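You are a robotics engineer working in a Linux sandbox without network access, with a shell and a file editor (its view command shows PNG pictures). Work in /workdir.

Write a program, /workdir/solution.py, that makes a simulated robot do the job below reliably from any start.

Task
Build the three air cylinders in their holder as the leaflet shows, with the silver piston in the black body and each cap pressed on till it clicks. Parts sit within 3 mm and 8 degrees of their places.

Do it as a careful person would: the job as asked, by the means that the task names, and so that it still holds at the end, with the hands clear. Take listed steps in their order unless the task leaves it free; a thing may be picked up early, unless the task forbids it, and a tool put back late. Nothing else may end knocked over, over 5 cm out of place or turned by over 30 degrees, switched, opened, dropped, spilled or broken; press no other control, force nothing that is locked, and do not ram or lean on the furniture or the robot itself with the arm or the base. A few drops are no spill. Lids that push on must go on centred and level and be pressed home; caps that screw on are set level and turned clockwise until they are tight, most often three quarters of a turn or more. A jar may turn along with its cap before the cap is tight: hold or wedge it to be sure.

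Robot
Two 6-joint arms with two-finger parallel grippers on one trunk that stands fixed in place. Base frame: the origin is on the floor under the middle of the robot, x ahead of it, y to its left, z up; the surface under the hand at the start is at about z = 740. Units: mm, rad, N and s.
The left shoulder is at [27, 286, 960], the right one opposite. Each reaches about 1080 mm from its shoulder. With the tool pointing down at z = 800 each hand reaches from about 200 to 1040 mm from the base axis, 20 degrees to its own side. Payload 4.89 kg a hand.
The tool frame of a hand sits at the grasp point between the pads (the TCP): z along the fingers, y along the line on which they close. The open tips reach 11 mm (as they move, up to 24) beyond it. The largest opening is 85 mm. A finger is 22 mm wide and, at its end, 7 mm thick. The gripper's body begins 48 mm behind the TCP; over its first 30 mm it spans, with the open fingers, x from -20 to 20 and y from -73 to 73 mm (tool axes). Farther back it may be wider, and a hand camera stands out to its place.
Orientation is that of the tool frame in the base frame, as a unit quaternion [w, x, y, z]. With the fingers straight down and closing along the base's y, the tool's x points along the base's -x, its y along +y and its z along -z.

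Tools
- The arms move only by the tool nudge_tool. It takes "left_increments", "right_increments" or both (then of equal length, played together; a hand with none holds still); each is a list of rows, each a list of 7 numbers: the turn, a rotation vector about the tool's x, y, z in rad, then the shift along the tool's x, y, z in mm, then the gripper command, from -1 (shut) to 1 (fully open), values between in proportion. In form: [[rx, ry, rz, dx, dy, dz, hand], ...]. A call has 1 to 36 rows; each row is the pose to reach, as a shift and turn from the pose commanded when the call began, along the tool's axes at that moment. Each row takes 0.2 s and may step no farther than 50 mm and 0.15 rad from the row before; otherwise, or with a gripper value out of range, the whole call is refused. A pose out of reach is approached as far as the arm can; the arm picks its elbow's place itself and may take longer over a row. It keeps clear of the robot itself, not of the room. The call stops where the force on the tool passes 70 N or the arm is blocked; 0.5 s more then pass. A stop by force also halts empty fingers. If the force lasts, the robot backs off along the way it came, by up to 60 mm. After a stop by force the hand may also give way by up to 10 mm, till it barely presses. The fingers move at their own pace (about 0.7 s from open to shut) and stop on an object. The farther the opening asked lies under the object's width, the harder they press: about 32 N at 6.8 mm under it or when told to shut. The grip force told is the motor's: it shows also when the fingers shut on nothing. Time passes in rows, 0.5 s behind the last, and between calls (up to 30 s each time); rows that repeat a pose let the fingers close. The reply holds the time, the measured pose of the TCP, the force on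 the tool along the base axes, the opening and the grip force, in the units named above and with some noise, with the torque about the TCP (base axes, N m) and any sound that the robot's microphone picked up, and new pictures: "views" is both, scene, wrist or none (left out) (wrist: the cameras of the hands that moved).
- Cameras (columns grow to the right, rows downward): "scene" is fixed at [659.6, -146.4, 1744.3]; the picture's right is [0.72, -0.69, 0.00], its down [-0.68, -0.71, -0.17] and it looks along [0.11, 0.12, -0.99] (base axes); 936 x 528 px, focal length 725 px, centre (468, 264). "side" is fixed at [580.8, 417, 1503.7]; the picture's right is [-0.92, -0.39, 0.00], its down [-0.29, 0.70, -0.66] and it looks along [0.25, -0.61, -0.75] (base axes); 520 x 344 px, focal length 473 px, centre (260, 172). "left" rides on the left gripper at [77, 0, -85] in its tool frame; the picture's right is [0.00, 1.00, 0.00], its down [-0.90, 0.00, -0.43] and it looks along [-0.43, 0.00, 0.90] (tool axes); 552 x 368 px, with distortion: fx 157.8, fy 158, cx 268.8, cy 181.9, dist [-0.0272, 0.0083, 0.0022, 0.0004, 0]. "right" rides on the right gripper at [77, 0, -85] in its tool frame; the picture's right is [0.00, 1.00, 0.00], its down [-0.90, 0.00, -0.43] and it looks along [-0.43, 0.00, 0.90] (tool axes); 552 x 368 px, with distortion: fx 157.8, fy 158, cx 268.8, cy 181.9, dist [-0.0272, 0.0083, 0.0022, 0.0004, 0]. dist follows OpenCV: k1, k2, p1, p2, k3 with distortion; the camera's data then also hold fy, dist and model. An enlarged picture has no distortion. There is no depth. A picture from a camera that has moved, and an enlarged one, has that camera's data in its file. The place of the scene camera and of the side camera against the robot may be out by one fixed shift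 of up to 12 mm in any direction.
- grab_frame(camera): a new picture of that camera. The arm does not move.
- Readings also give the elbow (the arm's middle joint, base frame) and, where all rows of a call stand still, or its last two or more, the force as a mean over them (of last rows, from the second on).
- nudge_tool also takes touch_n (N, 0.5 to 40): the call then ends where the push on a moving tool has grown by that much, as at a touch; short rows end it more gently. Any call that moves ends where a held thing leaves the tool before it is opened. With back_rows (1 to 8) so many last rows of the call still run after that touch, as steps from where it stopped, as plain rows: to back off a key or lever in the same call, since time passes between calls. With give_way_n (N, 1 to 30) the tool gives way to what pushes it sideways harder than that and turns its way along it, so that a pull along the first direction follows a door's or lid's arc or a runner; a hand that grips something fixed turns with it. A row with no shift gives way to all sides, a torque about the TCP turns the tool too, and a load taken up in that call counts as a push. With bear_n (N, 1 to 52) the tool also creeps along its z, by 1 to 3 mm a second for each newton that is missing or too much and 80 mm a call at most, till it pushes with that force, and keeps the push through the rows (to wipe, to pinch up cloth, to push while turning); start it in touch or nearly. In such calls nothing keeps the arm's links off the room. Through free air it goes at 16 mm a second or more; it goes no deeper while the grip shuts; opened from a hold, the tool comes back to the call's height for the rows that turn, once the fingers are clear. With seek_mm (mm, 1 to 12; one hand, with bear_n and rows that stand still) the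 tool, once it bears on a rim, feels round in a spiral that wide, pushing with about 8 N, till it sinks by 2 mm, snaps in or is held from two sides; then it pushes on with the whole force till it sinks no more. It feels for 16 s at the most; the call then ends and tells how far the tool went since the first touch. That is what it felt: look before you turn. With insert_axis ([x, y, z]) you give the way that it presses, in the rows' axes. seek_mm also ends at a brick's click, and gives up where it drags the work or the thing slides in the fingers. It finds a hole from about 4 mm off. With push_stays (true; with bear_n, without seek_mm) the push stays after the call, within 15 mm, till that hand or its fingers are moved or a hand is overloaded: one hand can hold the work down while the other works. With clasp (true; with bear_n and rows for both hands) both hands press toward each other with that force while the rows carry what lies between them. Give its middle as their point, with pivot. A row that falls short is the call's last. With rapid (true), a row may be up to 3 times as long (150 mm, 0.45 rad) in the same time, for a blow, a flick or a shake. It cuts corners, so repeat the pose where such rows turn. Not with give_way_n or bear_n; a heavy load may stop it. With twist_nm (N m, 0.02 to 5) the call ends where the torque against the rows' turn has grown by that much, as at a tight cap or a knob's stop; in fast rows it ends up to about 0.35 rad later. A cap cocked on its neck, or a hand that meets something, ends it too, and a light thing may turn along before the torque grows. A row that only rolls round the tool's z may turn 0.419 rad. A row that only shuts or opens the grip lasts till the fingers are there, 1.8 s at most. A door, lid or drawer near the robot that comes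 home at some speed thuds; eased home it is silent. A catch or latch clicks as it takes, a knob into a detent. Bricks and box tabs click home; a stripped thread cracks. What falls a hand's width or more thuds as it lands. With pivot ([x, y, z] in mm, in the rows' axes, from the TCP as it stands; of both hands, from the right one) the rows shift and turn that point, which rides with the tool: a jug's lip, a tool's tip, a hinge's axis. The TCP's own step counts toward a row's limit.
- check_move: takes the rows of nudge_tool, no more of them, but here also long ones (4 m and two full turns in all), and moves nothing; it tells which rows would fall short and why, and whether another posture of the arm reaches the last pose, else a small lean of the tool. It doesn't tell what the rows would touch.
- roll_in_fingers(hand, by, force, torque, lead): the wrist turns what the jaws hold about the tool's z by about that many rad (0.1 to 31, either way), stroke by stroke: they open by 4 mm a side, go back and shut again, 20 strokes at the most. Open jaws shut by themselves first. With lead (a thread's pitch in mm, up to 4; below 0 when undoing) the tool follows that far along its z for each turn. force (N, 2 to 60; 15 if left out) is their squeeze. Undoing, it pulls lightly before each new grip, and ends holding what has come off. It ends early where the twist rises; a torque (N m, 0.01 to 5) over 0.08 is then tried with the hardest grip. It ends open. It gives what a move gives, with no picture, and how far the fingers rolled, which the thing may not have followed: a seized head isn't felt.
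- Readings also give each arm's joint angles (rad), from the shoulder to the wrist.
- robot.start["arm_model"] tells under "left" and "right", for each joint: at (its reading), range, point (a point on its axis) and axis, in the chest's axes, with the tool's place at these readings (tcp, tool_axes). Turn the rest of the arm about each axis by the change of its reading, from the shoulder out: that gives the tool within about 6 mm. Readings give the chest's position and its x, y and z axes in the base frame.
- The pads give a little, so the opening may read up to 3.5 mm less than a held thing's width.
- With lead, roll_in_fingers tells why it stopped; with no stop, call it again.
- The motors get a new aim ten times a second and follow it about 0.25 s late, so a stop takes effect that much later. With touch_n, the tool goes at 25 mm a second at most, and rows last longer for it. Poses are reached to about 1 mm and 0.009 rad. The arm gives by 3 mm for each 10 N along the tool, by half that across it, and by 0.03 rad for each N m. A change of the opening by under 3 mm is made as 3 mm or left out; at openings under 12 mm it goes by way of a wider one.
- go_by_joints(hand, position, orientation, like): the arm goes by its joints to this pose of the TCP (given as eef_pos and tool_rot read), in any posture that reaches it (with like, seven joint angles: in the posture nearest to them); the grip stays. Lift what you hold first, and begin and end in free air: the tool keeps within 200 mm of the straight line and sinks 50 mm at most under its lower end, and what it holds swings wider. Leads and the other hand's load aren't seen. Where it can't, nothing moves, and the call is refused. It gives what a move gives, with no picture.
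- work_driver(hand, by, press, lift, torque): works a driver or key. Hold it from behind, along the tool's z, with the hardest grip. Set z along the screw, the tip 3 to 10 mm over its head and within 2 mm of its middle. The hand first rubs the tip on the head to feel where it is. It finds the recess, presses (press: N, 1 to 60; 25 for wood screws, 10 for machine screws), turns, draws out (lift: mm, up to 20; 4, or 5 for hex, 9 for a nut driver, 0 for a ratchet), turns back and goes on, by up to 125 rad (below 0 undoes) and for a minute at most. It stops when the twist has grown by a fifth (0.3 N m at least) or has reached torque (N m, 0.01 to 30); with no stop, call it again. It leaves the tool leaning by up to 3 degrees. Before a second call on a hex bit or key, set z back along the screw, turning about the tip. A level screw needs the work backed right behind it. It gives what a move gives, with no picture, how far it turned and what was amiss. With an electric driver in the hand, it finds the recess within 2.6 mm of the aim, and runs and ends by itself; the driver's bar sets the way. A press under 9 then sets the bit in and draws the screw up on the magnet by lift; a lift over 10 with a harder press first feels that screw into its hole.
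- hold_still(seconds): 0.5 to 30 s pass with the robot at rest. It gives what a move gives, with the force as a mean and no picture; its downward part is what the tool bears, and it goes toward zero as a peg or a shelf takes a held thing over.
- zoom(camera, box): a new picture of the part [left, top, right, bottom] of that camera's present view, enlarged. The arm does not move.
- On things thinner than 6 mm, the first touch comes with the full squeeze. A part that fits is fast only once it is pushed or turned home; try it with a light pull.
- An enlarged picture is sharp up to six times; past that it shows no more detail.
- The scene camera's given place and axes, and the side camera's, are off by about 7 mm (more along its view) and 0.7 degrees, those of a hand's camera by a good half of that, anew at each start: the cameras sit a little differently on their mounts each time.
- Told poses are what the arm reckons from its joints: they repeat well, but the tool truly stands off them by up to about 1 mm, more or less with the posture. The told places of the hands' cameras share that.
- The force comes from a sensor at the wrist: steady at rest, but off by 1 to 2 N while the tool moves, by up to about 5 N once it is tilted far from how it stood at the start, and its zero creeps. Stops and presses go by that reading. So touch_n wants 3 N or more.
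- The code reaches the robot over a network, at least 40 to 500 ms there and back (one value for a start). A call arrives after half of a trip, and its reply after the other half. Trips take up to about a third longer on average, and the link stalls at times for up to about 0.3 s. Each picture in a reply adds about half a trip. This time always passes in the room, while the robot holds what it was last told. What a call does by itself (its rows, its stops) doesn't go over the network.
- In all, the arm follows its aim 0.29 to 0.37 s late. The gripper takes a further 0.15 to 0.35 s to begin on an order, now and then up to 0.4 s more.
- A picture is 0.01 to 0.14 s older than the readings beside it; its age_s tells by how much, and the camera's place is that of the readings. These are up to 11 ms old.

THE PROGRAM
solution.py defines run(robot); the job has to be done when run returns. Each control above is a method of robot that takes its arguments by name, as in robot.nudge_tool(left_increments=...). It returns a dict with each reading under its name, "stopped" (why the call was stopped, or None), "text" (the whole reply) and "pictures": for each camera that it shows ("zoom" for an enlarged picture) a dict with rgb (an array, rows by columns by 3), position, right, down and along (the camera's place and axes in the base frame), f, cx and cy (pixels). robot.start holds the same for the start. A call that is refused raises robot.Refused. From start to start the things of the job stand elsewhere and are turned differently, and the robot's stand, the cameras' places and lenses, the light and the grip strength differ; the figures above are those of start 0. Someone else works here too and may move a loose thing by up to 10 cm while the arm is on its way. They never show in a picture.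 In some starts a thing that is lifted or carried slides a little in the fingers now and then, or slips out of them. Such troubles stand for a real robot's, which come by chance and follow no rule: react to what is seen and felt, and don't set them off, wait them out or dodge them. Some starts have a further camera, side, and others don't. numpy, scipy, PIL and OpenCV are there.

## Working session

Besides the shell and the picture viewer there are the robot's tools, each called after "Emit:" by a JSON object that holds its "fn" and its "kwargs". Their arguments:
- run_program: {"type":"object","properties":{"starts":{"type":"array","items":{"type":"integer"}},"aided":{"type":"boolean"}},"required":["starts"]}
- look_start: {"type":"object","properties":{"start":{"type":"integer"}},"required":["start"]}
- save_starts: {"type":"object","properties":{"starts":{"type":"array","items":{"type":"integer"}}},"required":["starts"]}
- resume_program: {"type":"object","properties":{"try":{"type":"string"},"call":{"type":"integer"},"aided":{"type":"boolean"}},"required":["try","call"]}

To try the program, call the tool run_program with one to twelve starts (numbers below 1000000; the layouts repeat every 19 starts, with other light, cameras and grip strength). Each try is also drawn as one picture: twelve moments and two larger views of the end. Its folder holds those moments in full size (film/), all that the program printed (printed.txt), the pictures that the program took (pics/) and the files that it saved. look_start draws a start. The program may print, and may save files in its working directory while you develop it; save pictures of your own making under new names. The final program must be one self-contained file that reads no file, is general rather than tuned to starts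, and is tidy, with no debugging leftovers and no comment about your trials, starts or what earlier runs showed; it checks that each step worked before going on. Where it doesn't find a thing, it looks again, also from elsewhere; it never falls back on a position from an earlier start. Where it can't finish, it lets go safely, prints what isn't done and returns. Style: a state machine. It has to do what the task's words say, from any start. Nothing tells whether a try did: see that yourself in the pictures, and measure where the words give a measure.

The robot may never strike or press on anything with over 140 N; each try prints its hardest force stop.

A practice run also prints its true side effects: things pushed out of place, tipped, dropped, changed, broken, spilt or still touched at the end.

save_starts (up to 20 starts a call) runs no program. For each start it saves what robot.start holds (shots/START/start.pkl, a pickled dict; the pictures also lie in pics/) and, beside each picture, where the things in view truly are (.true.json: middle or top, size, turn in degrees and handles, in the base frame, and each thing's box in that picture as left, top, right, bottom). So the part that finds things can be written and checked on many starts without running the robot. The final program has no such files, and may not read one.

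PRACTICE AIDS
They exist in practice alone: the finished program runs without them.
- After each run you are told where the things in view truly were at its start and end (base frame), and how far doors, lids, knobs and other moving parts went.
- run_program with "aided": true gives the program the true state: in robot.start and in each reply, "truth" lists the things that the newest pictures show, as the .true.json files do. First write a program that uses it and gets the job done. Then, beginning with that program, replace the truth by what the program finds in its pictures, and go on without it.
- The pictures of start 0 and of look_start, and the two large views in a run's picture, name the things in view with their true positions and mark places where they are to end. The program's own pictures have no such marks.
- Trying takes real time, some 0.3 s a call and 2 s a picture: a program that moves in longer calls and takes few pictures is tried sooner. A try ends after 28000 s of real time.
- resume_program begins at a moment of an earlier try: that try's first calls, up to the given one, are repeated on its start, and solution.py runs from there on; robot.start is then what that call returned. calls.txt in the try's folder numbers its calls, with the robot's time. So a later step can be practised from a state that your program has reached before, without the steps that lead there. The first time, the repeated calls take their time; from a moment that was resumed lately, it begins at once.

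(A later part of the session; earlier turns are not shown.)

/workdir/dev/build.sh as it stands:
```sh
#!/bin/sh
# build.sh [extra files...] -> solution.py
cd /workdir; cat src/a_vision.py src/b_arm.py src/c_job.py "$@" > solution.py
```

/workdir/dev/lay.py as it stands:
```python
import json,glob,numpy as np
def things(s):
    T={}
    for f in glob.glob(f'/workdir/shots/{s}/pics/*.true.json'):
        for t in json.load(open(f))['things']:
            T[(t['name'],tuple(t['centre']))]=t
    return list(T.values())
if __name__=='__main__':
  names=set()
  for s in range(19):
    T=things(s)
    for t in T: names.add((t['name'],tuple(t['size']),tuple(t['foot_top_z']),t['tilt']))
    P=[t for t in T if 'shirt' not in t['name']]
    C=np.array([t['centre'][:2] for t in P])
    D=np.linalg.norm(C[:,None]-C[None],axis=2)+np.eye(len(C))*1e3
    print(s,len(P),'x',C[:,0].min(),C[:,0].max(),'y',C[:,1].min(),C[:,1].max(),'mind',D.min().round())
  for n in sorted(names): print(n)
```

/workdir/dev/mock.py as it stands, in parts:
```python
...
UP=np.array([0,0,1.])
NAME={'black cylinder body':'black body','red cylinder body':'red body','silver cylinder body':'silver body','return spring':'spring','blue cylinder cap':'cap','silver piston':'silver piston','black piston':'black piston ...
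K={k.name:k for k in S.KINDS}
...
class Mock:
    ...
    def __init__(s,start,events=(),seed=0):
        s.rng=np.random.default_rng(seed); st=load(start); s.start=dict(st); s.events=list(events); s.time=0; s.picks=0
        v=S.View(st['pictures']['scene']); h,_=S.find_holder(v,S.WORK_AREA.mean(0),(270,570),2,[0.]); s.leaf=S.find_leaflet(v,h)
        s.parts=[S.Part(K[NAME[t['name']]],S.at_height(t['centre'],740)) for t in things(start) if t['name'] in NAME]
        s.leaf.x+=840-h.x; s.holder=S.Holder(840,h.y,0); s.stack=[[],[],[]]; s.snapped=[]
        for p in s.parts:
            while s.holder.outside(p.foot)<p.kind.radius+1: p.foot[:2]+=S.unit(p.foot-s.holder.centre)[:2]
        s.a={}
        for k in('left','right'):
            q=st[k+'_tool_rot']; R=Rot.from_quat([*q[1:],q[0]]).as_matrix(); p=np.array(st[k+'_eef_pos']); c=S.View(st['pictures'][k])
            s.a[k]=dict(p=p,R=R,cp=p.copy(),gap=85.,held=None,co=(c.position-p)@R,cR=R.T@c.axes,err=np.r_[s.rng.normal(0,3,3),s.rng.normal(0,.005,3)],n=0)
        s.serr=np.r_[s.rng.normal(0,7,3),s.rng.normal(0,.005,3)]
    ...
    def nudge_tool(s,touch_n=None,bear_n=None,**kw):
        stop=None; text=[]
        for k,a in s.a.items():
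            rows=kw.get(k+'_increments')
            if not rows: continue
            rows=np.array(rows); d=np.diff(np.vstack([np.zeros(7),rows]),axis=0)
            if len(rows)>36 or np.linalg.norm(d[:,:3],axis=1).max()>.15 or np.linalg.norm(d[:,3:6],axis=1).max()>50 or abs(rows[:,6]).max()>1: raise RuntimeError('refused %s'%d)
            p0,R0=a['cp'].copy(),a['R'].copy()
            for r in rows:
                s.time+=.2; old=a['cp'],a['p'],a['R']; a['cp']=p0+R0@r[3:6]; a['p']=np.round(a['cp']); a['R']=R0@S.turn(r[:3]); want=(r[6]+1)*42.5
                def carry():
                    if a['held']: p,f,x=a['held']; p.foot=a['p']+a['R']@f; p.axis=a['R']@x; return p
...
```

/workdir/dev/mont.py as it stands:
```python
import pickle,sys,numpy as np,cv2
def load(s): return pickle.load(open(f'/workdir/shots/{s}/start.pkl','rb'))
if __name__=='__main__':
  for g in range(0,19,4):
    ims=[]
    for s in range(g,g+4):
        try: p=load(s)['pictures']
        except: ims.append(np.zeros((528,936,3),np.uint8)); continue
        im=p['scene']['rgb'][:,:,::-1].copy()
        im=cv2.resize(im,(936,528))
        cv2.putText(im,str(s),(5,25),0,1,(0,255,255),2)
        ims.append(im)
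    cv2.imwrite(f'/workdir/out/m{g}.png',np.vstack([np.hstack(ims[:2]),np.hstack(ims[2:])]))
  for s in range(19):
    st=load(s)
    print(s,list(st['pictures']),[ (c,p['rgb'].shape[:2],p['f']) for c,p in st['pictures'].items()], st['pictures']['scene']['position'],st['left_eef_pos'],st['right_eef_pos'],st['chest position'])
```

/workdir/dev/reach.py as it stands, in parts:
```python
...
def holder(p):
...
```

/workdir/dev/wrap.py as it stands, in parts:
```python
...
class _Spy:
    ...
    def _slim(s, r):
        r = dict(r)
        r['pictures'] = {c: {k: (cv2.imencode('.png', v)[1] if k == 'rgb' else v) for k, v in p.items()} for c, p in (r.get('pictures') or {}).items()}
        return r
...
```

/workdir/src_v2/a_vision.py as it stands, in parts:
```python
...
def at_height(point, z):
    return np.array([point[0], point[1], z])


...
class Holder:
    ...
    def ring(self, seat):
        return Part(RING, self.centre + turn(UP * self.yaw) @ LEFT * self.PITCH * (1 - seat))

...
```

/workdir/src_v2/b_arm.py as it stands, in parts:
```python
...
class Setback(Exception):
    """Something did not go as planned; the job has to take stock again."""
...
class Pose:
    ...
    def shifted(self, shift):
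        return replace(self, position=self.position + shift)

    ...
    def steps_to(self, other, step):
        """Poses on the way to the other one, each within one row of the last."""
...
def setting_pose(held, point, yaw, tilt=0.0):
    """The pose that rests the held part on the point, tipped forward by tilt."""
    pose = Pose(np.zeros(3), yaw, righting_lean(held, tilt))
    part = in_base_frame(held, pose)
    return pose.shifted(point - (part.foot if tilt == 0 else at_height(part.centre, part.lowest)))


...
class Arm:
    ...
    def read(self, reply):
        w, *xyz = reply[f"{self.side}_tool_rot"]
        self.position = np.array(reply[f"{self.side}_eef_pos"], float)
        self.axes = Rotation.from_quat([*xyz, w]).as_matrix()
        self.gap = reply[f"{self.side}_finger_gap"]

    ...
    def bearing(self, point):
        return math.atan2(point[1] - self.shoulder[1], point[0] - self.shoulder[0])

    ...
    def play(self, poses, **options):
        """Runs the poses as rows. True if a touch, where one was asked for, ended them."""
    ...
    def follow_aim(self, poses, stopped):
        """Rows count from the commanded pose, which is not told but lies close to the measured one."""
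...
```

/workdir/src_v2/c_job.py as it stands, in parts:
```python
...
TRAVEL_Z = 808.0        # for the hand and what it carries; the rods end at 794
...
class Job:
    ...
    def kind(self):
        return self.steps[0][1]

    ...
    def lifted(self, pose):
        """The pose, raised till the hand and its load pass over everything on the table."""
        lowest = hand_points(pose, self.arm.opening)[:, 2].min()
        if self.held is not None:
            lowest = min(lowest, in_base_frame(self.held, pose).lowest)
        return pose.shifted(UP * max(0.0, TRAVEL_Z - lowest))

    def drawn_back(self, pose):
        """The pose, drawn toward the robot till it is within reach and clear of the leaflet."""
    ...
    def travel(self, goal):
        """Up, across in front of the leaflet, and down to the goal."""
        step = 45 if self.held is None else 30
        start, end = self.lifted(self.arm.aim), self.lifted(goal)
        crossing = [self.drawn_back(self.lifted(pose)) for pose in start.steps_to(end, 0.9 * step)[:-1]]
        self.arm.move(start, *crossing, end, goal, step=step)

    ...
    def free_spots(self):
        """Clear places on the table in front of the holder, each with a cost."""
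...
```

```bash
cd /workdir; cat > dev/inject.py <<'E'

# ---- development: lets parts fall on purpose, to practise the recovery
_P_DROP, _P_TILT = 0.55, 0.0
_plain_align, _plain_locate = Job.align, Job.locate
def _truth(s, kind):
    r = s.robot.log[-1][2]
    word = {'cap': 'cap', 'spring': 'spring'}.get(kind.name) or kind.name.replace(' body', ' cylinder body')
    return [(t['centre'], t.get('tilt'), t.get('yaw')) for t in r.get('truth') or [] if word in t['name']]
def _locate(s):
    try: return _plain_locate(s)
    finally:
        if getattr(s, '_dropped', None) == len(s.steps): print('      truth', _truth(s, s.kind))
def _align(s):
    if not hasattr(s, '_rng'): s._rng = np.random.default_rng(int(abs(s.robot.start['pictures']['scene']['position'][0]) * 10))
    if getattr(s, '_tried', None) != len(s.steps):
        s._tried = len(s.steps); u = s._rng.random(); arm = s.arm
        if u < _P_DROP + _P_TILT:
            s._dropped = len(s.steps); ring = arm.table.holder.ring(s.seat)
            if u < _P_DROP:
                goal = setting_pose(s.held, at_height(ring.foot, TRAVEL_Z), arm.bearing(ring.foot)); s.goal = at_height(ring.foot, 0.0)
                a, b = s.lifted(arm.aim), s.lifted(goal)
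                poses = arm.aim.steps_to(a, 30) + [s.drawn_back(s.lifted(p)) for p in a.steps_to(b, 27)]
                k = min(int(s._rng.integers(1, 8)), len(poses) - 1); poses = (poses + [poses[-1]] * 3)[:k + 3]
            else:
                spot = s.free_spots()[int(s._rng.integers(0, 6))][1]
                goal = Pose(spot, arm.bearing(spot) + s._rng.uniform(-.8, .8), s._rng.uniform(.75, 1.0))
                goal = s.lifted(goal); s.travel(goal); poses = [goal.shifted(UP * -s._rng.uniform(15, 40))] * 5; k = 2
            rows = [[*Rotation.from_matrix(arm.aim_axes.T @ p.axes).as_rotvec().tolist(), *((p.position - arm.aim.position) @ arm.aim_axes).tolist(),
                     2 * (arm.opening if i < k else s.kind.grip_width + 25) / 85 - 1] for i, p in enumerate(poses)]
            r = s.robot.nudge_tool(**{arm.side + '_increments': rows}); arm.read(r); arm.follow_aim(poses, True); arm.play([arm.aim])
            print('      INJECT drop of', s.kind.name, 'row', k, 'near', poses[k].position.round(), 'lean %.1f' % poses[k].lean)
            raise Setback('injected')
    return _plain_align(s)
Job.align, Job.locate = _align, _locate
E
sh dev/build.sh dev/wrap.py dev/inject.py; (timeout 200 python dev/mock.py 1 2>&1 | cut -c1-200 | head -30)
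```

```text
(no output)
```

```bash
cd /workdir; timeout 100 python -u dev/mock.py 1 > out/m.txt 2>&1; cut -c1-200 out/m.txt | head -30
```

```text
    5 #1 red body0 find_holder 
   38 #4 red body0 calibrate [([0.4, -0.4, 2.0], [840.0, -14.0]), ([3.9, 2.8, -2.0], [840.0, -14.0])]
   42 #25 red body0 survey cca:0.97 cca:0.97 cca:0.93 sbo:0.86 bbo:0.86 rbo:0.85 bpi:0.82 bpi:0.82 spi:0.88 ssp:0.74 ssp:0.56 ssp:0.46
   48 #38 red body0 locate left lean 0.00 yaw -0.69 cost 0 [684. -90. 752.] rbo:0.87 -> PICK | 180:0.98 162:0.53 150:0.40 156:0.46 0:0.87
   53 #42 red body0 pick gap 39.6
   56 #46 red body0 align slid [ 0.07 -0.   -0.13] tilt 0.0 score 0.84 goal [-0.02  0.01  0.06]
   65 #48 red body0 insert off [ -0.05   0.02 749.96]
   65 #53 red body0 verify [([0.0, 0.0], 0.84)]
   69 #54 black body1 locate left lean 0.00 yaw -0.23 cost 0 [868. 229. 752.] bbo:0.87 -> PICK | 180:0.99 149:0.44 161:0.54 155:0.37 162:0.55 0:0.87
   73 #58 black body1 pick gap 39.6
   MOCK: dropped from 68.0
      INJECT drop of black body row 2 near [868. 229. 843.] lean 0.0
Setback in align: injected
   79 #64 black body1 recover 
   83 #67 black body1 survey cca:0.97 cca:0.97 cca:0.93 sbo:0.86 bbo:0.86 spi:0.90 bpi:0.82 bpi:0.82 ssp:0.74 ssp:0.56 ssp:0.46
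   89 #80 black body1 locate left lean 0.00 yaw -0.23 cost 0 [868. 229. 752.] bbo:0.87 -> PICK | 180:0.99 158:0.36 161:0.54 155:0.37 153:0.43 0:0.87
      truth []
   94 #84 black body1 pick gap 39.6
   97 #88 black body1 align slid [ 0.06 -0.01 -0.11] tilt 0.0 score 0.84 goal [-0.01  0.01  0.06]
  106 #90 black body1 insert off [ -0.03   0.01 749.91]
  106 #95 black body1 verify [([-0.0, 0.0], 0.82)]
  116 #96 silver body2 locate right lean 0.05 yaw 0.37 cost 3 [907. -91. 752.] sbo:0.88 -> PICK | 180:0.99 158:0.53 0:0.88
  121 #101 silver body2 pick gap 39.6
      INJECT drop of silver body row 5 near [839. -84. 843.] lean 0.1
Setback in align: injected
  127 #107 silver body2 recover 
  127 #111 silver body2 verify [([-0.1, 0.4], 0.75)]
  137 #112 black piston0 locate left lean 0.00 yaw -0.54 cost 0 [680.  47. 760.] bpi:0.92 -> PICK | 0:0.92
  141 #117 black piston0 pick gap 9.6
   MOCK: dropped from 68.00000000000011
```

Emit:
{"fn": "run_program", "kwargs": {"starts": [30,31,32,33,34,35], "aided": true}}

```text
start 30: the program ran to its end; ended at 1729 s after 822 calls; force stops 0; side effects: cyl spring on the floor; picture: runs/007_start30/film.png
truly, at the start (base frame, mm): red cylinder body middle [753.0, -30.0, 752.0], turned -22.0 degrees; black piston middle [909.0, -246.0, 760.0], turned 27.0 degrees; return spring middle [834.0, 9.0, 748.0], turned -15.0 degrees; black cylinder body middle [900.0, -20.0, 752.0], turned 170.0 degrees; silver piston middle [702.0, 52.0, 760.0], turned 58.0 degrees; return spring middle [725.0, -211.0, 748.0], turned 43.0 degrees; silver cylinder body middle [805.0, -349.0, 752.0], turned -98.0 degrees; black piston middle [747.0, -173.0, 760.0], turned -95.0 degrees; return spring middle [752.0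, -337.0, 748.0], turned 117.0 degrees; blue cylinder cap middle [720.0, 100.0, 747.0], turned -90.0 degrees; blue cylinder cap middle [1007.0, -412.0, 747.0], turned -77.0 degrees; blue cylinder cap middle [676.0, -219.0, 747.0], turned 169.0 degrees; folded teal t-shirt middle [796.0, 399.0, 792.0], turned -90.0 degrees; folded teal t-shirt middle [804.0, 399.0, 771.0], turned -89.0 degrees; folded teal t-shirt middle [792.0, 404.0, 750.0], turned -91.0 degrees
truly, at the end (base frame, mm): red cylinder body middle [841.0, -91.0, 762.0], turned 16.0 degrees; black piston middle [840.0, -90.0, 774.0], turned 39.0 degrees; return spring middle [840.0, -90.0, 768.0], turned -40.0 degrees; black cylinder body middle [839.0, -160.0, 762.0], turned 1.0 degrees; silver piston middle [839.0, -160.0, 774.0], turned 37.0 degrees; return spring middle [543.0, -214.0, 7.0], turned 98.0 degrees; silver cylinder body middle [840.0, -230.0, 762.0], turned -89.0 degrees; black piston middle [841.0, -229.0, 774.0], turned 45.0 degrees; return spring middle [840.0, -160.0, 768.0], turned 127.0 degrees; blue cylinder cap middle [841.0, -91.0, 779.0], turned -112.0 degrees; blue cylinder cap middle [839.0, -160.0, 779.0], turned -59.0 degrees; blue cylinder cap middle [732.0, -249.0, 760.0], turned 35.0 degrees; folded teal t-shirt middle [796.0, 399.0, 792.0], turned -90.0 degrees
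k in align: injected
 1496 #701 cap0 recover 
 1500 #704 cap0 survey cca:0.95 cca:0.91 cca:0.85
 1531 #721 cap0 locate right lean 0.00 yaw 0.54 cost 0 [778.  10. 747.] cca:0.95 -> PICK | 153:0.44 0:0.95
      truth [([779.0, 9.0, 747.0], 0, -103.0), ([1007.0, -412.0, 747.0], 0, -77.0), ([679.0, -222.0, 747.0], 0, 168.0)]
 1543 #725 cap0 pick gap 38.8
 1546 #729 cap0 align slid [-0.42  0.18 -0.09] tilt 0.1 score 0.96 goal [ 0.29 -0.41  0.02]
 1554 #731 cap0 insert off [ -0.07   0.2  771.67]
      #734 ['heard: snap']
 1560 #734 cap0 press off [ -0.07   0.2  771.67]
 1560 #737 cap0 verify [([1.0, -0.0], 0.97), ([0.4, 0.1], 0.8), ([-0.2, -0.5], 1.16), ([0.8, -0.1], 0.97)]
 1566 #738 cap1 locate right lean 0.00 yaw 0.31 cost 0 [ 678. -222.  748.] cca:0.95 -> PICK | 20:0.65 153:0.45 0:0.95
 1578 #742 cap1 pick gap 40.0
      INJECT drop of cap row 3 near [ 701. -213.  837.] lean -0.0
Setback in align: injected
 1585 #748 cap1 recover 
 1589 #751 cap1 survey cca:0.94 cca:0.77 ssp:0.43
 1618 #768 cap1 locate right lean 0.60 yaw 0.33 cost 50 [ 677. -263.  748.] cca/179:0.90 -> PICK | 179:0.90 20:0.69 24:0.69 160:0.51 21:0.72 0:0.87
      truth [([841.0, -91.0, 779.0], 0, -112.0), ([1007.0, -412.0, 747.0], 0, -77.0), ([677.0, -264.0, 747.0], 180, 155.0)]
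 1630 #772 cap1 pick gap 38.8
 1642 #776 cap1 set_down [ 729. -250.  760.] cca/90:0.70 yaw -0.95 lean -0.96
 1648 #780 cap1 locate right lean -0.80 yaw 2.19 cost 14 [ 732. -249.  760.] cca/90:0.83 -> PICK | 90:0.83 90:0.64 121:0.34 49:0.34 46:0.27 0:0.28
      truth [([841.0, -91.0, 779.0], 0, -112.0), ([1007.0, -412.0, 747.0], 0, -77.0), ([732.0, -249.0, 760.0], 90, 35.0)]
 1658 #784 cap1 pick gap 52.0
Setback in pick: the cap is no longer where it was
 1660 #786 cap1 recover 
 1664 #787 cap1 survey cca:0.93 ssp:0.42
 1693 #804 cap1 locate right lean 0.15 yaw 0.01 cost 9 [1006. -411.  747.] cca:0.97 -> PICK | 162:0.44 165:0.50 0:0.97
      truth [([841.0, -91.0, 779.0], 0, -112.0), ([1007.0, -412.0, 747.0], 0, -77.0), ([732.0, -249.0, 760.0], 90, 35.0)]
 1704 #808 cap1 pick gap 38.8
 1708 #812 cap1 align slid [-0.62 -0.17  0.63] tilt 0.2 score 0.98 goal [ 1.02  0.61 -0.01]
 1716 #814 cap1 insert off [  0.29  -0.22 771.97]
      #817 ['heard: snap']
 1723 #817 cap1 press off [  0.29  -0.22 771.97]
 1723 #820 cap1 verify [([-0.3, 0.8], 0.93), ([-0.5, 0.7], 1.0), ([0.4, 0.7], 1.12), ([-0.6, 0.8], 0.96)]
 1729 #821  finish 
Not done: spring of the right cylinder.
Not done: cap of the right cylinder.
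wall 3194 cpu 699

start 31: the program ran to its end; ended at 2058 s after 801 calls; force stops 0; side effects: none; picture: runs/007_start31/film.png
truly, at the start (base frame, mm): red cylinder body middle [899.0, -124.0, 752.0], turned 148.0 degrees; black piston middle [681.0, 125.0, 760.0], turned -90.0 degrees; return spring middle [668.0, -76.0, 748.0], turned 104.0 degrees; black cylinder body middle [921.0, -22.0, 752.0], turned -177.0 degrees; silver piston middle [743.0, -101.0, 760.0], turned -48.0 degrees; return spring middle [764.0, -336.0, 748.0], turned 111.0 degrees; silver cylinder body middle [710.0, -217.0, 752.0], turned -98.0 degrees; black piston middle [943.0, -374.0, 760.0], turned -81.0 degrees; return spring middle [787.0, -256.0, 748.0], turned -10.0 degrees; blue cylinder cap middle [667.0, -9.0, 747.0], turned 11.0 degrees; blue cylinder cap middle [913.0, -454.0, 747.0], turned -44.0 degrees; blue cylinder cap middle [686.0, -299.0, 747.0], turned 118.0 degrees; folded teal t-shirt middle [796.0, 399.0, 792.0], turned -90.0 degrees
truly, at the end (base frame, mm): red cylinder body middle [840.0, -90.0, 762.0], turned 171.0 degrees; black piston middle [840.0, -230.0, 774.0], turned -154.0 degrees; return spring middle [840.0, -161.0, 768.0], turned 92.0 degrees; black cylinder body middle [840.0, -161.0, 762.0], turned 178.0 degrees; silver piston middle [840.0, -161.0, 774.0], turned -50.0 degrees; return spring middle [717.0, -191.0, 747.0], turned 104.0 degrees; silver cylinder body middle [841.0, -230.0, 762.0], turned -100.0 degrees; black piston middle [840.0, -90.0, 774.0], turned -61.0 degrees; return spring middle [840.0, -230.0, 768.0], turned 16.0 degrees; blue cylinder cap middle [841.0, -230.0, 779.0], turned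 19.0 degrees; blue cylinder cap middle [840.0, -90.0, 779.0], turned -20.0 degrees; blue cylinder cap middle [840.0, -161.0, 779.0], turned 127.0 degrees; folded teal t-shirt middle [796.0, 399.0, 792.0], turned -90.0 degrees
.0, -256.0, 748.0], 0, -10.0)]
 1823 #681 spring2 pick gap 14.7
 1825 #685 spring2 align slid [ 0.2  -0.01  0.26] tilt 0.0 score 1.00 goal [-0.05  0.27  0.13]
 1837 #687 spring2 insert off [ -0.2    0.26 768.09]
 1837 #692 spring2 verify [([0.2, -0.0], 0.93), ([-0.1, -0.0], 0.79), ([0.0, 0.1], 1.14)]
 1843 #693 cap0 locate right lean 0.00 yaw 0.59 cost 0 [668.  -9. 747.] cca:0.96 -> PICK | 154:0.42 0:0.96
 1850 #697 cap0 pick gap 51.5
Setback in pick: the cap is no longer where it was
 1852 #699 cap0 recover 
 1856 #700 cap0 survey cca:0.92 cca:0.90 cca:0.85 ssp:0.54 spi:0.44
 1885 #715 cap0 locate right lean 0.00 yaw 0.63 cost 0 [700.  49. 747.] cca:0.95 -> PICK | 25:0.68 152:0.47 0:0.95
 1896 #719 cap0 pick gap 40.0
      INJECT drop of cap row 7 near [788. -38. 837.] lean -0.0
Setback in align: injected
 1912 #725 cap0 recover 
 1916 #733 cap0 survey cca:0.90 cca:0.84 cca:0.76 ssp:0.54 spi:0.44
 1945 #748 cap0 locate right lean 0.00 yaw -0.04 cost 0 [ 913. -455.  747.] cca:0.93 -> PICK | 0:0.93
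      truth [([789.0, -43.0, 750.0], 11, -5.0), ([913.0, -454.0, 747.0], 0, -44.0), ([686.0, -299.0, 747.0], 0, 118.0)]
 1957 #752 cap0 pick gap 39.0
 1962 #756 cap0 align slid [-0.07  0.2   0.14] tilt 0.1 score 0.93 goal [-0.52  0.14  0.03]
 1970 #758 cap0 insert off [  0.15   0.19 771.64]
      #761 ['heard: snap']
 1976 #761 cap0 press off [  0.15   0.19 771.64]
 1976 #764 cap0 verify [([0.5, 0.5], 0.96), ([-0.1, 0.3], 0.82), ([1.0, -1.7], 0.72), ([0.4, 0.5], 0.95)]
 1982 #765 cap1 locate right lean 0.00 yaw 0.19 cost 0 [ 686. -300.  747.] cca:0.94 -> PICK | 154:0.43 0:0.94
 1994 #769 cap1 pick gap 38.7
 1997 #773 cap1 align slid [-0.2  -0.01  0.22] tilt 0.1 score 0.92 goal [0.1  1.   0.06]
 2006 #775 cap1 insert off [ -0.54   0.19 771.8 ]
      #779 ['heard: snap']
 2013 #779 cap1 press off [ -0.54   0.19 771.8 ]
 2013 #782 cap1 verify [([0.4, -0.5], 0.92), ([-0.3, -0.6], 0.93), ([0.0, 0.8], 1.15), ([0.2, -0.7], 0.95)]
 2017 #783 cap2 locate right lean 0.00 yaw -0.17 cost 1 [789. -43. 749.] cca:0.54 -> PICK | 154:0.45 0:0.54
 2034 #787 cap2 pick gap 39.7
 2037 #791 cap2 align slid [-1.87  0.26  0.58] tilt -10.9 score 0.94 goal [0.05 0.14 0.15]
 2046 #793 cap2 insert off [  0.25  -0.15 771.5 ]
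      #796 ['heard: snap']
 2052 #796 cap2 press off [  0.25  -0.15 771.5 ]
 2052 #799 cap2 verify [([0.9, 0.1], 0.98), ([0.4, 0.2], 0.89), ([0.0, 0.1], 1.14), ([0.6, 0.1], 0.99)]
 2058 #800  finish 
All three cylinders are built, and each cap clicked.
wall 4101 cpu 972

start 32: the program ran to its end; ended at 1956 s after 771 calls; force stops 0; side effects: none; picture: runs/007_start32/film.png
truly, at the start (base frame, mm): red cylinder body middle [992.0, 96.0, 752.0], turned 21.0 degrees; black piston middle [904.0, -152.0, 760.0], turned -136.0 degrees; return spring middle [843.0, 65.0, 748.0], turned 31.0 degrees; black cylinder body middle [718.0, 136.0, 752.0], turned 43.0 degrees; silver piston middle [780.0, 41.0, 760.0], turned -60.0 degrees; return spring middle [780.0, -486.0, 748.0], turned 85.0 degrees; silver cylinder body middle [729.0, -177.0, 752.0], turned 26.0 degrees; black piston middle [833.0, -327.0, 760.0], turned -149.0 degrees; return spring middle [823.0, 14.0, 748.0], turned -81.0 degrees; blue cylinder cap middle [887.0, 130.0, 747.0], turned -77.0 degrees; blue cylinder cap middle [763.0, -544.0, 747.0], turned -31.0 degrees; blue cylinder cap middle [754.0, -76.0, 747.0], turned -86.0 degrees; folded teal t-shirt middle [796.0, 399.0, 792.0], turned -90.0 degrees; folded teal t-shirt middle [804.0, 399.0, 771.0], turned -89.0 degrees; folded teal t-shirt middle [792.0, 404.0, 750.0], turned -91.0 degrees
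truly, at the end (base frame, mm): red cylinder body middle [840.0, -91.0, 762.0], turned -30.0 degrees; black piston middle [840.0, -230.0, 774.0], turned -139.0 degrees; return spring middle [843.0, 65.0, 748.0], turned 31.0 degrees; black cylinder body middle [840.0, -161.0, 763.0], turned 30.0 degrees; silver piston middle [814.0, 3.0, 747.0], turned -59.0 degrees; silver cylinder body middle [840.0, -230.0, 762.0], turned 18.0 degrees; black piston middle [840.0, -91.0, 774.0], turned -132.0 degrees; return spring middle [818.0, 20.0, 748.0], turned -78.0 degrees; blue cylinder cap middle [887.0, 130.0, 747.0], turned -77.0 degrees; blue cylinder cap middle [840.0, -91.0, 779.0], turned 5.0 degrees; blue cylinder cap middle [754.0, -76.0, 747.0], turned -86.0 degrees; folded teal t-shirt middle [796.0, 399.0, 792.0], turned -90.0 degrees
.91 156:0.67 0:0.99
 1669 #631 spring2 pick gap 27.3
Setback in pick: the fingers met something on their way to the spring
 1671 #634 spring2 recover 
 1675 #635 spring2 survey cca:0.97 cca:0.93 cca:0.91 ssp:0.83 ssp:0.71
 1709 #650 spring2 locate right lean 0.00 yaw 0.78 cost 1 [820.  19. 748.] ssp:0.96 -> PICK | 22:0.90 155:0.70 23:0.82 0:0.96
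 1718 #654 spring2 pick gap 27.3
Setback in pick: the fingers met something on their way to the spring
 1720 #657 spring2 recover 
 1724 #658 spring2 survey cca:0.97 cca:0.93 cca:0.90 ssp:0.82 ssp:0.75
 1756 #673 spring2 locate right lean 0.00 yaw 0.78 cost 1 [819.  19. 749.] ssp:0.97 -> PICK | 24:0.92 155:0.68 24:0.76 0:0.97
 1765 #677 spring2 pick gap 27.3
Setback in pick: the fingers met something on their way to the spring
 1767 #680 spring2 recover 
 1771 #681 spring2 survey cca:0.97 cca:0.94 cca:0.91 ssp:0.81 ssp:0.76
 1802 #696 spring2 locate right lean 0.00 yaw 0.91 cost 1 [819.  19. 748.] ssp:0.97 -> PICK | 21:0.88 156:0.73 18:0.89 0:0.97
 1811 #700 spring2 pick gap 27.3
Setback in pick: the fingers met something on their way to the spring
 1813 #703 spring2 recover 
 1817 #704 spring2 survey cca:0.97 cca:0.92 cca:0.91 ssp:0.82 ssp:0.73
 1851 #719 spring2 locate right lean 0.00 yaw 0.78 cost 1 [819.  19. 748.] ssp:0.97 -> PICK | 155:0.67 0:0.97
 1860 #723 spring2 pick gap 27.3
Setback in pick: the fingers met something on their way to the spring
 1861 #726 spring2 recover 
 1866 #727 spring2 survey cca:0.97 cca:0.93 cca:0.90 ssp:0.82 ssp:0.72
 1898 #742 spring2 locate right lean 0.00 yaw 0.52 cost 0 [819.  20. 748.] ssp:1.01 -> PICK | 21:0.88 27:0.89 0:1.01
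 1908 #746 spring2 pick gap 27.3
Setback in pick: the fingers met something on their way to the spring
 1909 #749 spring2 recover 
 1909 #750 spring2 skip 
 1916 #750 cap0 locate right lean 0.00 yaw -0.18 cost 0 [ 763. -545.  747.] cca:0.97 -> PICK | 151:0.45 0:0.97
 1926 #754 cap0 pick gap 39.4
 1932 #758 cap0 align slid [-0.15  0.1   0.15] tilt 0.0 score 0.95 goal [ 0.08 -1.02  0.17]
 1943 #761 cap0 insert off [ -0.1    0.35 771.59]
      #766 ['heard: snap']
 1950 #766 cap0 press off [ -0.1    0.35 771.59]
 1950 #769 cap0 verify [([0.8, -0.3], 0.98), ([0.3, -0.9], 0.82), ([0.3, -0.8], 1.19), ([0.5, -0.4], 0.97)]
 1956 #770  finish 
Not done: silver piston of the middle cylinder.
Not done: spring of the middle cylinder.
Not done: cap of the middle cylinder.
Not done: spring of the right cylinder.
Not done: cap of the right cylinder.
wall 3525 cpu 978

start 33: the program ran to its end; ended at 2322 s after 809 calls; force stops 0; side effects: none; picture: runs/007_start33/film.png
truly, at the start (base frame, mm): red cylinder body middle [1006.0, 82.0, 752.0], turned 117.0 degrees; black piston middle [747.0, -74.0, 760.0], turned -1.0 degrees; return spring middle [919.0, -38.0, 748.0], turned -2.0 degrees; black cylinder body middle [774.0, 73.0, 752.0], turned 123.0 degrees; silver piston middle [777.0, -13.0, 760.0], turned 115.0 degrees; return spring middle [981.0, -440.0, 748.0], turned 71.0 degrees; silver cylinder body middle [893.0, -309.0, 752.0], turned -104.0 degrees; black piston middle [660.0, -352.0, 760.0], turned -83.0 degrees; return spring middle [920.0, -256.0, 748.0], turned 22.0 degrees; blue cylinder cap middle [895.0, -144.0, 747.0], turned -89.0 degrees; blue cylinder cap middle [710.0, -193.0, 747.0], turned 93.0 degrees; blue cylinder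 cap middle [694.0, -43.0, 747.0], turned 0.0 degrees; leaflet middle [1051.0, -175.0, 873.0], turned -91.0 degrees; folded teal t-shirt middle [796.0, 449.0, 792.0], turned -90.0 degrees
truly, at the end (base frame, mm): red cylinder body middle [841.0, -40.0, 762.0], turned 128.0 degrees; black piston middle [840.0, -181.0, 774.0], turned 91.0 degrees; return spring middle [839.0, -181.0, 768.0], turned -12.0 degrees; black cylinder body middle [732.0, -113.0, 760.0], turned -178.0 degrees; silver piston middle [732.0, -101.0, 759.0], turned -178.0 degrees; return spring middle [733.0, -107.0, 759.0], turned -178.0 degrees; silver cylinder body middle [840.0, -180.0, 762.0], turned -95.0 degrees; black piston middle [841.0, -40.0, 774.0], turned -64.0 degrees; return spring middle [842.0, -40.0, 768.0], turned 29.0 degrees; blue cylinder cap middle [732.0, -96.0, 760.0], turned 2.0 degrees; blue cylinder cap middle [672.0, -139.0, 760.0], turned 43.0 degrees; blue cylinder cap middle [841.0, -40.0, 779.0], turned -4.0 degrees
t lean -0.70 yaw 0.06 cost 6 [688. 432. 764.] cca/71:0.56 -> CHOOSE | 74:0.08 74:0.07 113:0.00 116:0.00 105:0.04 39:0.00 0:0.01
 1708 #666 cap2 search cca/71:0.56 cca/100:0.47
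 1726 #668 cap2 search cca/71:0.56 cca/100:0.47
 1731 #671 cap2 search cca/71:0.56 cca/100:0.47
 1740 #673 cap2 search cca/71:0.56 cca/100:0.47
 1752 #675 cap2 search cca/71:0.56 cca/100:0.47
Setback in choose: no cap is within sight and reach
 1759 #677 cap2 recover 
 1763 #678 cap2 survey 
 1787 #693 cap2 search 
 1795 #695 cap2 search 
 1808 #697 cap2 search 
 1814 #699 cap2 search 
 1824 #701 cap2 search 
 1833 #703 cap2 search 
 1841 #705 cap2 search 
 1854 #707 cap2 search 
 1862 #709 cap2 search 
 1876 #711 cap2 search 
 1892 #713 cap2 search 
 1909 #715 cap2 search 
 1914 #717 cap2 search 
 1930 #719 cap2 search 
 1947 #722 cap2 search cca/20:0.51
 1960 #724 cap2 locate left lean -0.00 yaw -1.41 cost 11 [835. -33. 772.] cca/20:0.51 -> CHOOSE | 5:0.39 18:0.48 0:0.21
 1971 #728 cap2 search cca/20:0.51
 1980 #730 cap2 search cca/20:0.51
 1990 #732 cap2 search cca/20:0.51
 2002 #734 cap2 search cca/20:0.51
 2010 #736 cap2 search cca/20:0.51
 2022 #738 cap2 search cca/71:0.62 cca/20:0.51
 2036 #740 cap2 locate left lean -0.70 yaw 0.06 cost 6 [688. 433. 764.] cca/71:0.62 -> CHOOSE | 74:0.09 69:0.02 117:0.00 116:0.00 107:0.00 42:0.00 0:0.01
Setback in choose: no cap is within sight and reach
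 2042 #744 cap2 recover 
 2045 #745 cap2 survey 
 2072 #760 cap2 search 
 2077 #762 cap2 search cca/71:0.65
 2095 #764 cap2 locate left lean -0.70 yaw 0.06 cost 6 [688. 433. 764.] cca/71:0.65 -> CHOOSE | 74:0.12 74:0.07 118:0.00 116:0.00 105:0.05 106:0.13 0:0.00
 2102 #768 cap2 search cca/71:0.65
 2111 #770 cap2 search cca/71:0.65
 2126 #772 cap2 search cca/71:0.65
 2139 #774 cap2 search cca/71:0.65
 2149 #776 cap2 search cca/71:0.65
 2159 #778 cap2 search cca/71:0.65
 2173 #780 cap2 search cca/71:0.65
 2188 #782 cap2 search cca/71:0.65
 2201 #785 cap2 search cca/71:0.65
 2220 #787 cap2 search cca/71:0.65
 2238 #789 cap2 search cca/71:0.65
 2244 #791 cap2 search cca/71:0.65
 2251 #793 cap2 search cca/71:0.65
 2256 #795 cap2 search cca/71:0.65 spi:0.54
 2267 #797 cap2 search cca/71:0.65
 2276 #799 cap2 search cca/71:0.65
 2290 #801 cap2 search cca/71:0.65
 2297 #803 cap2 search cca/71:0.65
 2306 #805 cap2 search cca/71:0.65
Setback in choose: no cap is within sight and reach
 2317 #807 cap2 recover 
 2317 #808 cap2 skip 
 2322 #808  finish 
Not done: cap of the right cylinder.
wall 4507 cpu 1309

start 34: the program ran to its end; ended at 1212 s after 562 calls; force stops 0; side effects: none; picture: runs/007_start34/film.png
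truly, at the start (base frame, mm): red cylinder body middle [734.0, 84.0, 752.0], turned 22.0 degrees; black piston middle [697.0, -114.0, 760.0], turned 27.0 degrees; return spring middle [658.0, 113.0, 748.0], turned -36.0 degrees; black cylinder body middle [777.0, -96.0, 752.0], turned 123.0 degrees; silver piston middle [976.0, 260.0, 760.0], turned -37.0 degrees; return spring middle [890.0, -90.0, 748.0], turned -113.0 degrees; silver cylinder body middle [901.0, -10.0, 752.0], turned 129.0 degrees; black piston middle [859.0, -272.0, 760.0], turned 81.0 degrees; return spring middle [891.0, -189.0, 748.0], turned -111.0 degrees; blue cylinder cap middle [763.0, -172.0, 747.0], turned -174.0 degrees; blue cylinder cap middle [781.0, -277.0, 747.0], turned -58.0 degrees; blue cylinder cap middle [645.0, 56.0, 747.0], turned 134.0 degrees
truly, at the end (base frame, mm): red cylinder body middle [840.0, 10.0, 762.0], turned 93.0 degrees; black piston middle [840.0, 10.0, 774.0], turned 31.0 degrees; return spring middle [768.0, 50.0, 748.0], turned -20.0 degrees; black cylinder body middle [841.0, -60.0, 762.0], turned 130.0 degrees; silver piston middle [840.0, -60.0, 774.0], turned 56.0 degrees; return spring middle [890.0, -90.0, 748.0], turned -113.0 degrees; silver cylinder body middle [841.0, -130.0, 763.0], turned 138.0 degrees; black piston middle [790.0, -239.0, 748.0], turned -89.0 degrees; return spring middle [841.0, -59.0, 768.0], turned -80.0 degrees; blue cylinder cap middle [841.0, -60.0, 779.0], turned 161.0 degrees; blue cylinder cap middle [781.0, -278.0, 747.0], turned -56.0 degrees; blue cylinder cap middle [840.0, 10.0, 779.0], turned 124.0 degrees
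 14.8
 1016 #467 spring1 align slid [-0.22  0.21 -0.25] tilt 0.0 score 1.06 goal [0.53 0.51 0.08]
 1027 #469 spring1 insert off [  0.24  -0.14 769.17]
 1027 #474 spring1 verify [([0.6, 0.3], 0.93), ([0.4, 0.2], 0.83), ([0.1, 0.4], 1.09)]
 1032 #475 cap0 locate right lean 0.00 yaw 0.68 cost 0 [645.  57. 747.] cca:0.96 -> PICK | 150:0.44 0:0.96
 1044 #479 cap0 pick gap 39.5
 1047 #483 cap0 align slid [-0.18  0.82  0.14] tilt 0.0 score 0.97 goal [0.17 0.85 0.32]
 1056 #485 cap0 insert off [ -0.37  -0.16 771.69]
      #489 ['heard: snap']
 1062 #489 cap0 press off [ -0.37  -0.16 771.69]
 1062 #492 cap0 verify [([0.4, 0.5], 0.97), ([-0.5, 0.3], 0.85), ([-1.7, 2.0], 0.67), ([0.2, 0.4], 0.98)]
 1067 #493 cap1 locate right lean 0.00 yaw 0.34 cost 0 [ 762. -171.  747.] cca:0.96 -> PICK | 0:0.96
 1078 #497 cap1 pick gap 38.7
      INJECT drop of cap row 3 near [ 775. -153.  837.] lean -0.0
Setback in align: injected
 1086 #503 cap1 recover 
 1089 #506 cap1 survey cca:0.83 cca:0.79 ssp:0.83 ssp:0.70 ssp:0.51
 1116 #519 cap1 locate right lean 0.60 yaw 0.43 cost 50 [ 747. -111.  747.] cca/179:0.90 -> PICK | 179:0.90 24:0.69 19:0.76 20:0.71 152:0.51 0:0.86
      truth [([747.0, -112.0, 747.0], 180, -116.0), ([781.0, -278.0, 747.0], 0, -56.0), ([840.0, 10.0, 779.0], 0, 124.0)]
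 1128 #523 cap1 pick gap 39.3
 1140 #527 cap1 set_down [ 670. -120.  760.] cca/90:0.70 yaw -0.74 lean -0.96
 1146 #531 cap1 locate right lean -0.80 yaw 2.40 cost 14 [ 671. -119.  760.] cca/91:0.84 -> PICK | 91:0.84 120:0.28 70:0.45 122:0.31 89:0.64 0:0.27
      truth [([671.0, -119.0, 760.0], 90, -133.0), ([781.0, -278.0, 747.0], 0, -56.0), ([840.0, 10.0, 779.0], 0, 124.0)]
 1160 #535 cap1 pick gap 39.3
 1173 #539 cap1 set_down [ 670. -120.  748.] cca:0.70 yaw 0.46 lean 0.78
 1178 #544 cap1 locate right lean 0.00 yaw 0.46 cost 0 [ 671. -119.  747.] cca:0.96 -> PICK | 152:0.46 0:0.96
      truth [([670.0, -120.0, 747.0], 0, 165.0), ([781.0, -278.0, 747.0], 0, -56.0), ([840.0, 10.0, 779.0], 0, 124.0)]
 1190 #548 cap1 pick gap 39.3
 1193 #552 cap1 align slid [0.37 0.75 0.32] tilt -0.0 score 0.90 goal [0.26 0.23 0.11]
 1200 #554 cap1 insert off [  0.18  -0.23 771.4 ]
      #557 ['heard: snap']
 1206 #557 cap1 press off [  0.18  -0.23 771.4 ]
 1206 #560 cap1 verify [([0.9, 0.4], 0.95), ([0.2, 0.6], 0.91), ([0.1, 0.4], 1.09), ([0.6, 0.3], 0.96)]
 1212 #561  finish 
Not done: black piston of the right cylinder.
Not done: spring of the right cylinder.
Not done: cap of the right cylinder.
wall 2304 cpu 491

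start 35: the program ran to its end; ended at 1343 s after 570 calls; force stops 0; side effects: none; picture: runs/007_start35/film.png
truly, at the start (base frame, mm): red cylinder body middle [770.0, -85.0, 752.0], turned 143.0 degrees; black piston middle [907.0, -58.0, 760.0], turned -154.0 degrees; return spring middle [694.0, -80.0, 748.0], turned 87.0 degrees; black cylinder body middle [835.0, 150.0, 752.0], turned 69.0 degrees; silver piston middle [898.0, 21.0, 760.0], turned 117.0 degrees; return spring middle [804.0, -191.0, 748.0], turned -146.0 degrees; silver cylinder body middle [766.0, -11.0, 752.0], turned -136.0 degrees; black piston middle [893.0, -164.0, 760.0], turned -29.0 degrees; return spring middle [623.0, -38.0, 748.0], turned 132.0 degrees; blue cylinder cap middle [714.0, 73.0, 747.0], turned 139.0 degrees; blue cylinder cap middle [678.0, -245.0, 747.0], turned 173.0 degrees; blue cylinder cap middle [750.0, -227.0, 747.0], turned -25.0 degrees; folded teal t-shirt middle [796.0, 499.0, 792.0], turned -90.0 degrees; folded teal t-shirt middle [804.0, 499.0, 771.0], turned -89.0 degrees; folded teal t-shirt middle [792.0, 504.0, 750.0], turned -91.0 degrees
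truly, at the end (base frame, mm): red cylinder body middle [841.0, 9.0, 762.0], turned 145.0 degrees; black piston middle [841.0, 10.0, 774.0], turned -149.0 degrees; return spring middle [840.0, 10.0, 768.0], turned 99.0 degrees; black cylinder body middle [840.0, -60.0, 762.0], turned 56.0 degrees; silver piston middle [841.0, -60.0, 774.0], turned -156.0 degrees; return spring middle [804.0, -191.0, 748.0], turned -146.0 degrees; silver cylinder body middle [730.0, -330.0, 760.0], turned -105.0 degrees; black piston middle [822.0, -304.0, 748.0], turned -27.0 degrees; return spring middle [841.0, -59.0, 768.0], turned 141.0 degrees; blue cylinder cap middle [714.0, 73.0, 747.0], turned 139.0 degrees; blue cylinder cap middle [841.0, 9.0, 779.0], turned -172.0 degrees; blue cylinder cap middle [840.0, -60.0, 779.0], turned -17.0 degrees
ops so far: 4']
      #523 ['stops so far: 4']
 1255 #520 spring1 pick gap 14.8
      #524 ['stops so far: 4']
 1258 #524 spring1 align slid [0.07 0.06 0.12] tilt -0.0 score 1.05 goal [0.43 1.17 0.32]
      #526 ['stops so far: 4']
      #527 ['stops so far: 4']
      #528 ['stops so far: 4']
      #529 ['stops so far: 4']
      #530 ['stops so far: 4']
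      #531 ['stops so far: 4']
      #532 ['stops so far: 4']
 1271 #526 spring1 insert off [  0.72   0.17 769.44]
 1271 #533 spring1 verify [([0.2, 0.6], 0.93), ([0.7, 0.8], 0.84), ([0.8, 1.2], 1.12)]
      #534 ['stops so far: 4']
      #536 ['stops so far: 4']
 1276 #534 cap0 locate right lean 0.00 yaw 0.28 cost 0 [ 679. -245.  747.] cca:0.96 -> PICK | 154:0.47 0:0.96
      #538 ['stops so far: 4']
      #540 ['stops so far: 4']
      #541 ['stops so far: 4']
 1287 #538 cap0 pick gap 39.6
      #542 ['stops so far: 4']
 1291 #542 cap0 align slid [ 0.14 -0.02  0.02] tilt 0.0 score 0.94 goal [-0.34  0.66  0.29]
      #544 ['stops so far: 4']
      #545 ['stops so far: 4']
      #546 ['stops so far: 4']
      #547 ['stops so far: 4']
 1299 #544 cap0 insert off [ -0.72   0.03 771.45]
      #548 ['heard: snap', 'stops so far: 4']
      #549 ['stops so far: 4']
      #550 ['stops so far: 4']
 1306 #548 cap0 press off [ -0.72   0.03 771.45]
 1306 #551 cap0 verify [([0.8, -0.0], 0.92), ([0.3, 0.0], 0.8), ([-0.1, 0.6], 1.17), ([0.6, -0.1], 0.98)]
      #552 ['stops so far: 4']
      #554 ['stops so far: 4']
 1310 #552 cap1 locate right lean 0.00 yaw 0.27 cost 0 [ 751. -227.  747.] cca:0.96 -> PICK | 153:0.42 0:0.96
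      #556 ['stops so far: 4']
      #558 ['stops so far: 4']
      #559 ['stops so far: 4']
 1321 #556 cap1 pick gap 39.2
      #560 ['stops so far: 4']
 1324 #560 cap1 align slid [ 0.31 -0.12 -0.19] tilt 0.0 score 0.94 goal [1.21 1.42 0.3 ]
      #562 ['stops so far: 4']
      #563 ['stops so far: 4']
      #564 ['stops so far: 4']
 1331 #562 cap1 insert off [ -0.12  -0.43 771.56]
      #565 ['heard: snap', 'stops so far: 4']
      #566 ['stops so far: 4']
      #567 ['stops so far: 4']
 1337 #565 cap1 press off [ -0.12  -0.43 771.56]
 1337 #568 cap1 verify [([0.6, 0.7], 0.96), ([0.6, 0.8], 0.98), ([0.8, 1.2], 1.12), ([0.4, 0.6], 0.98)]
      #569 ['stops so far: 4']
      #570 ['stops so far: 4']
 1343 #569  finish 
Not done: silver body of the right cylinder.
Not done: black piston of the right cylinder.
Not done: spring of the right cylinder.
Not done: cap of the right cylinder.
wall 2740 cpu 577
```

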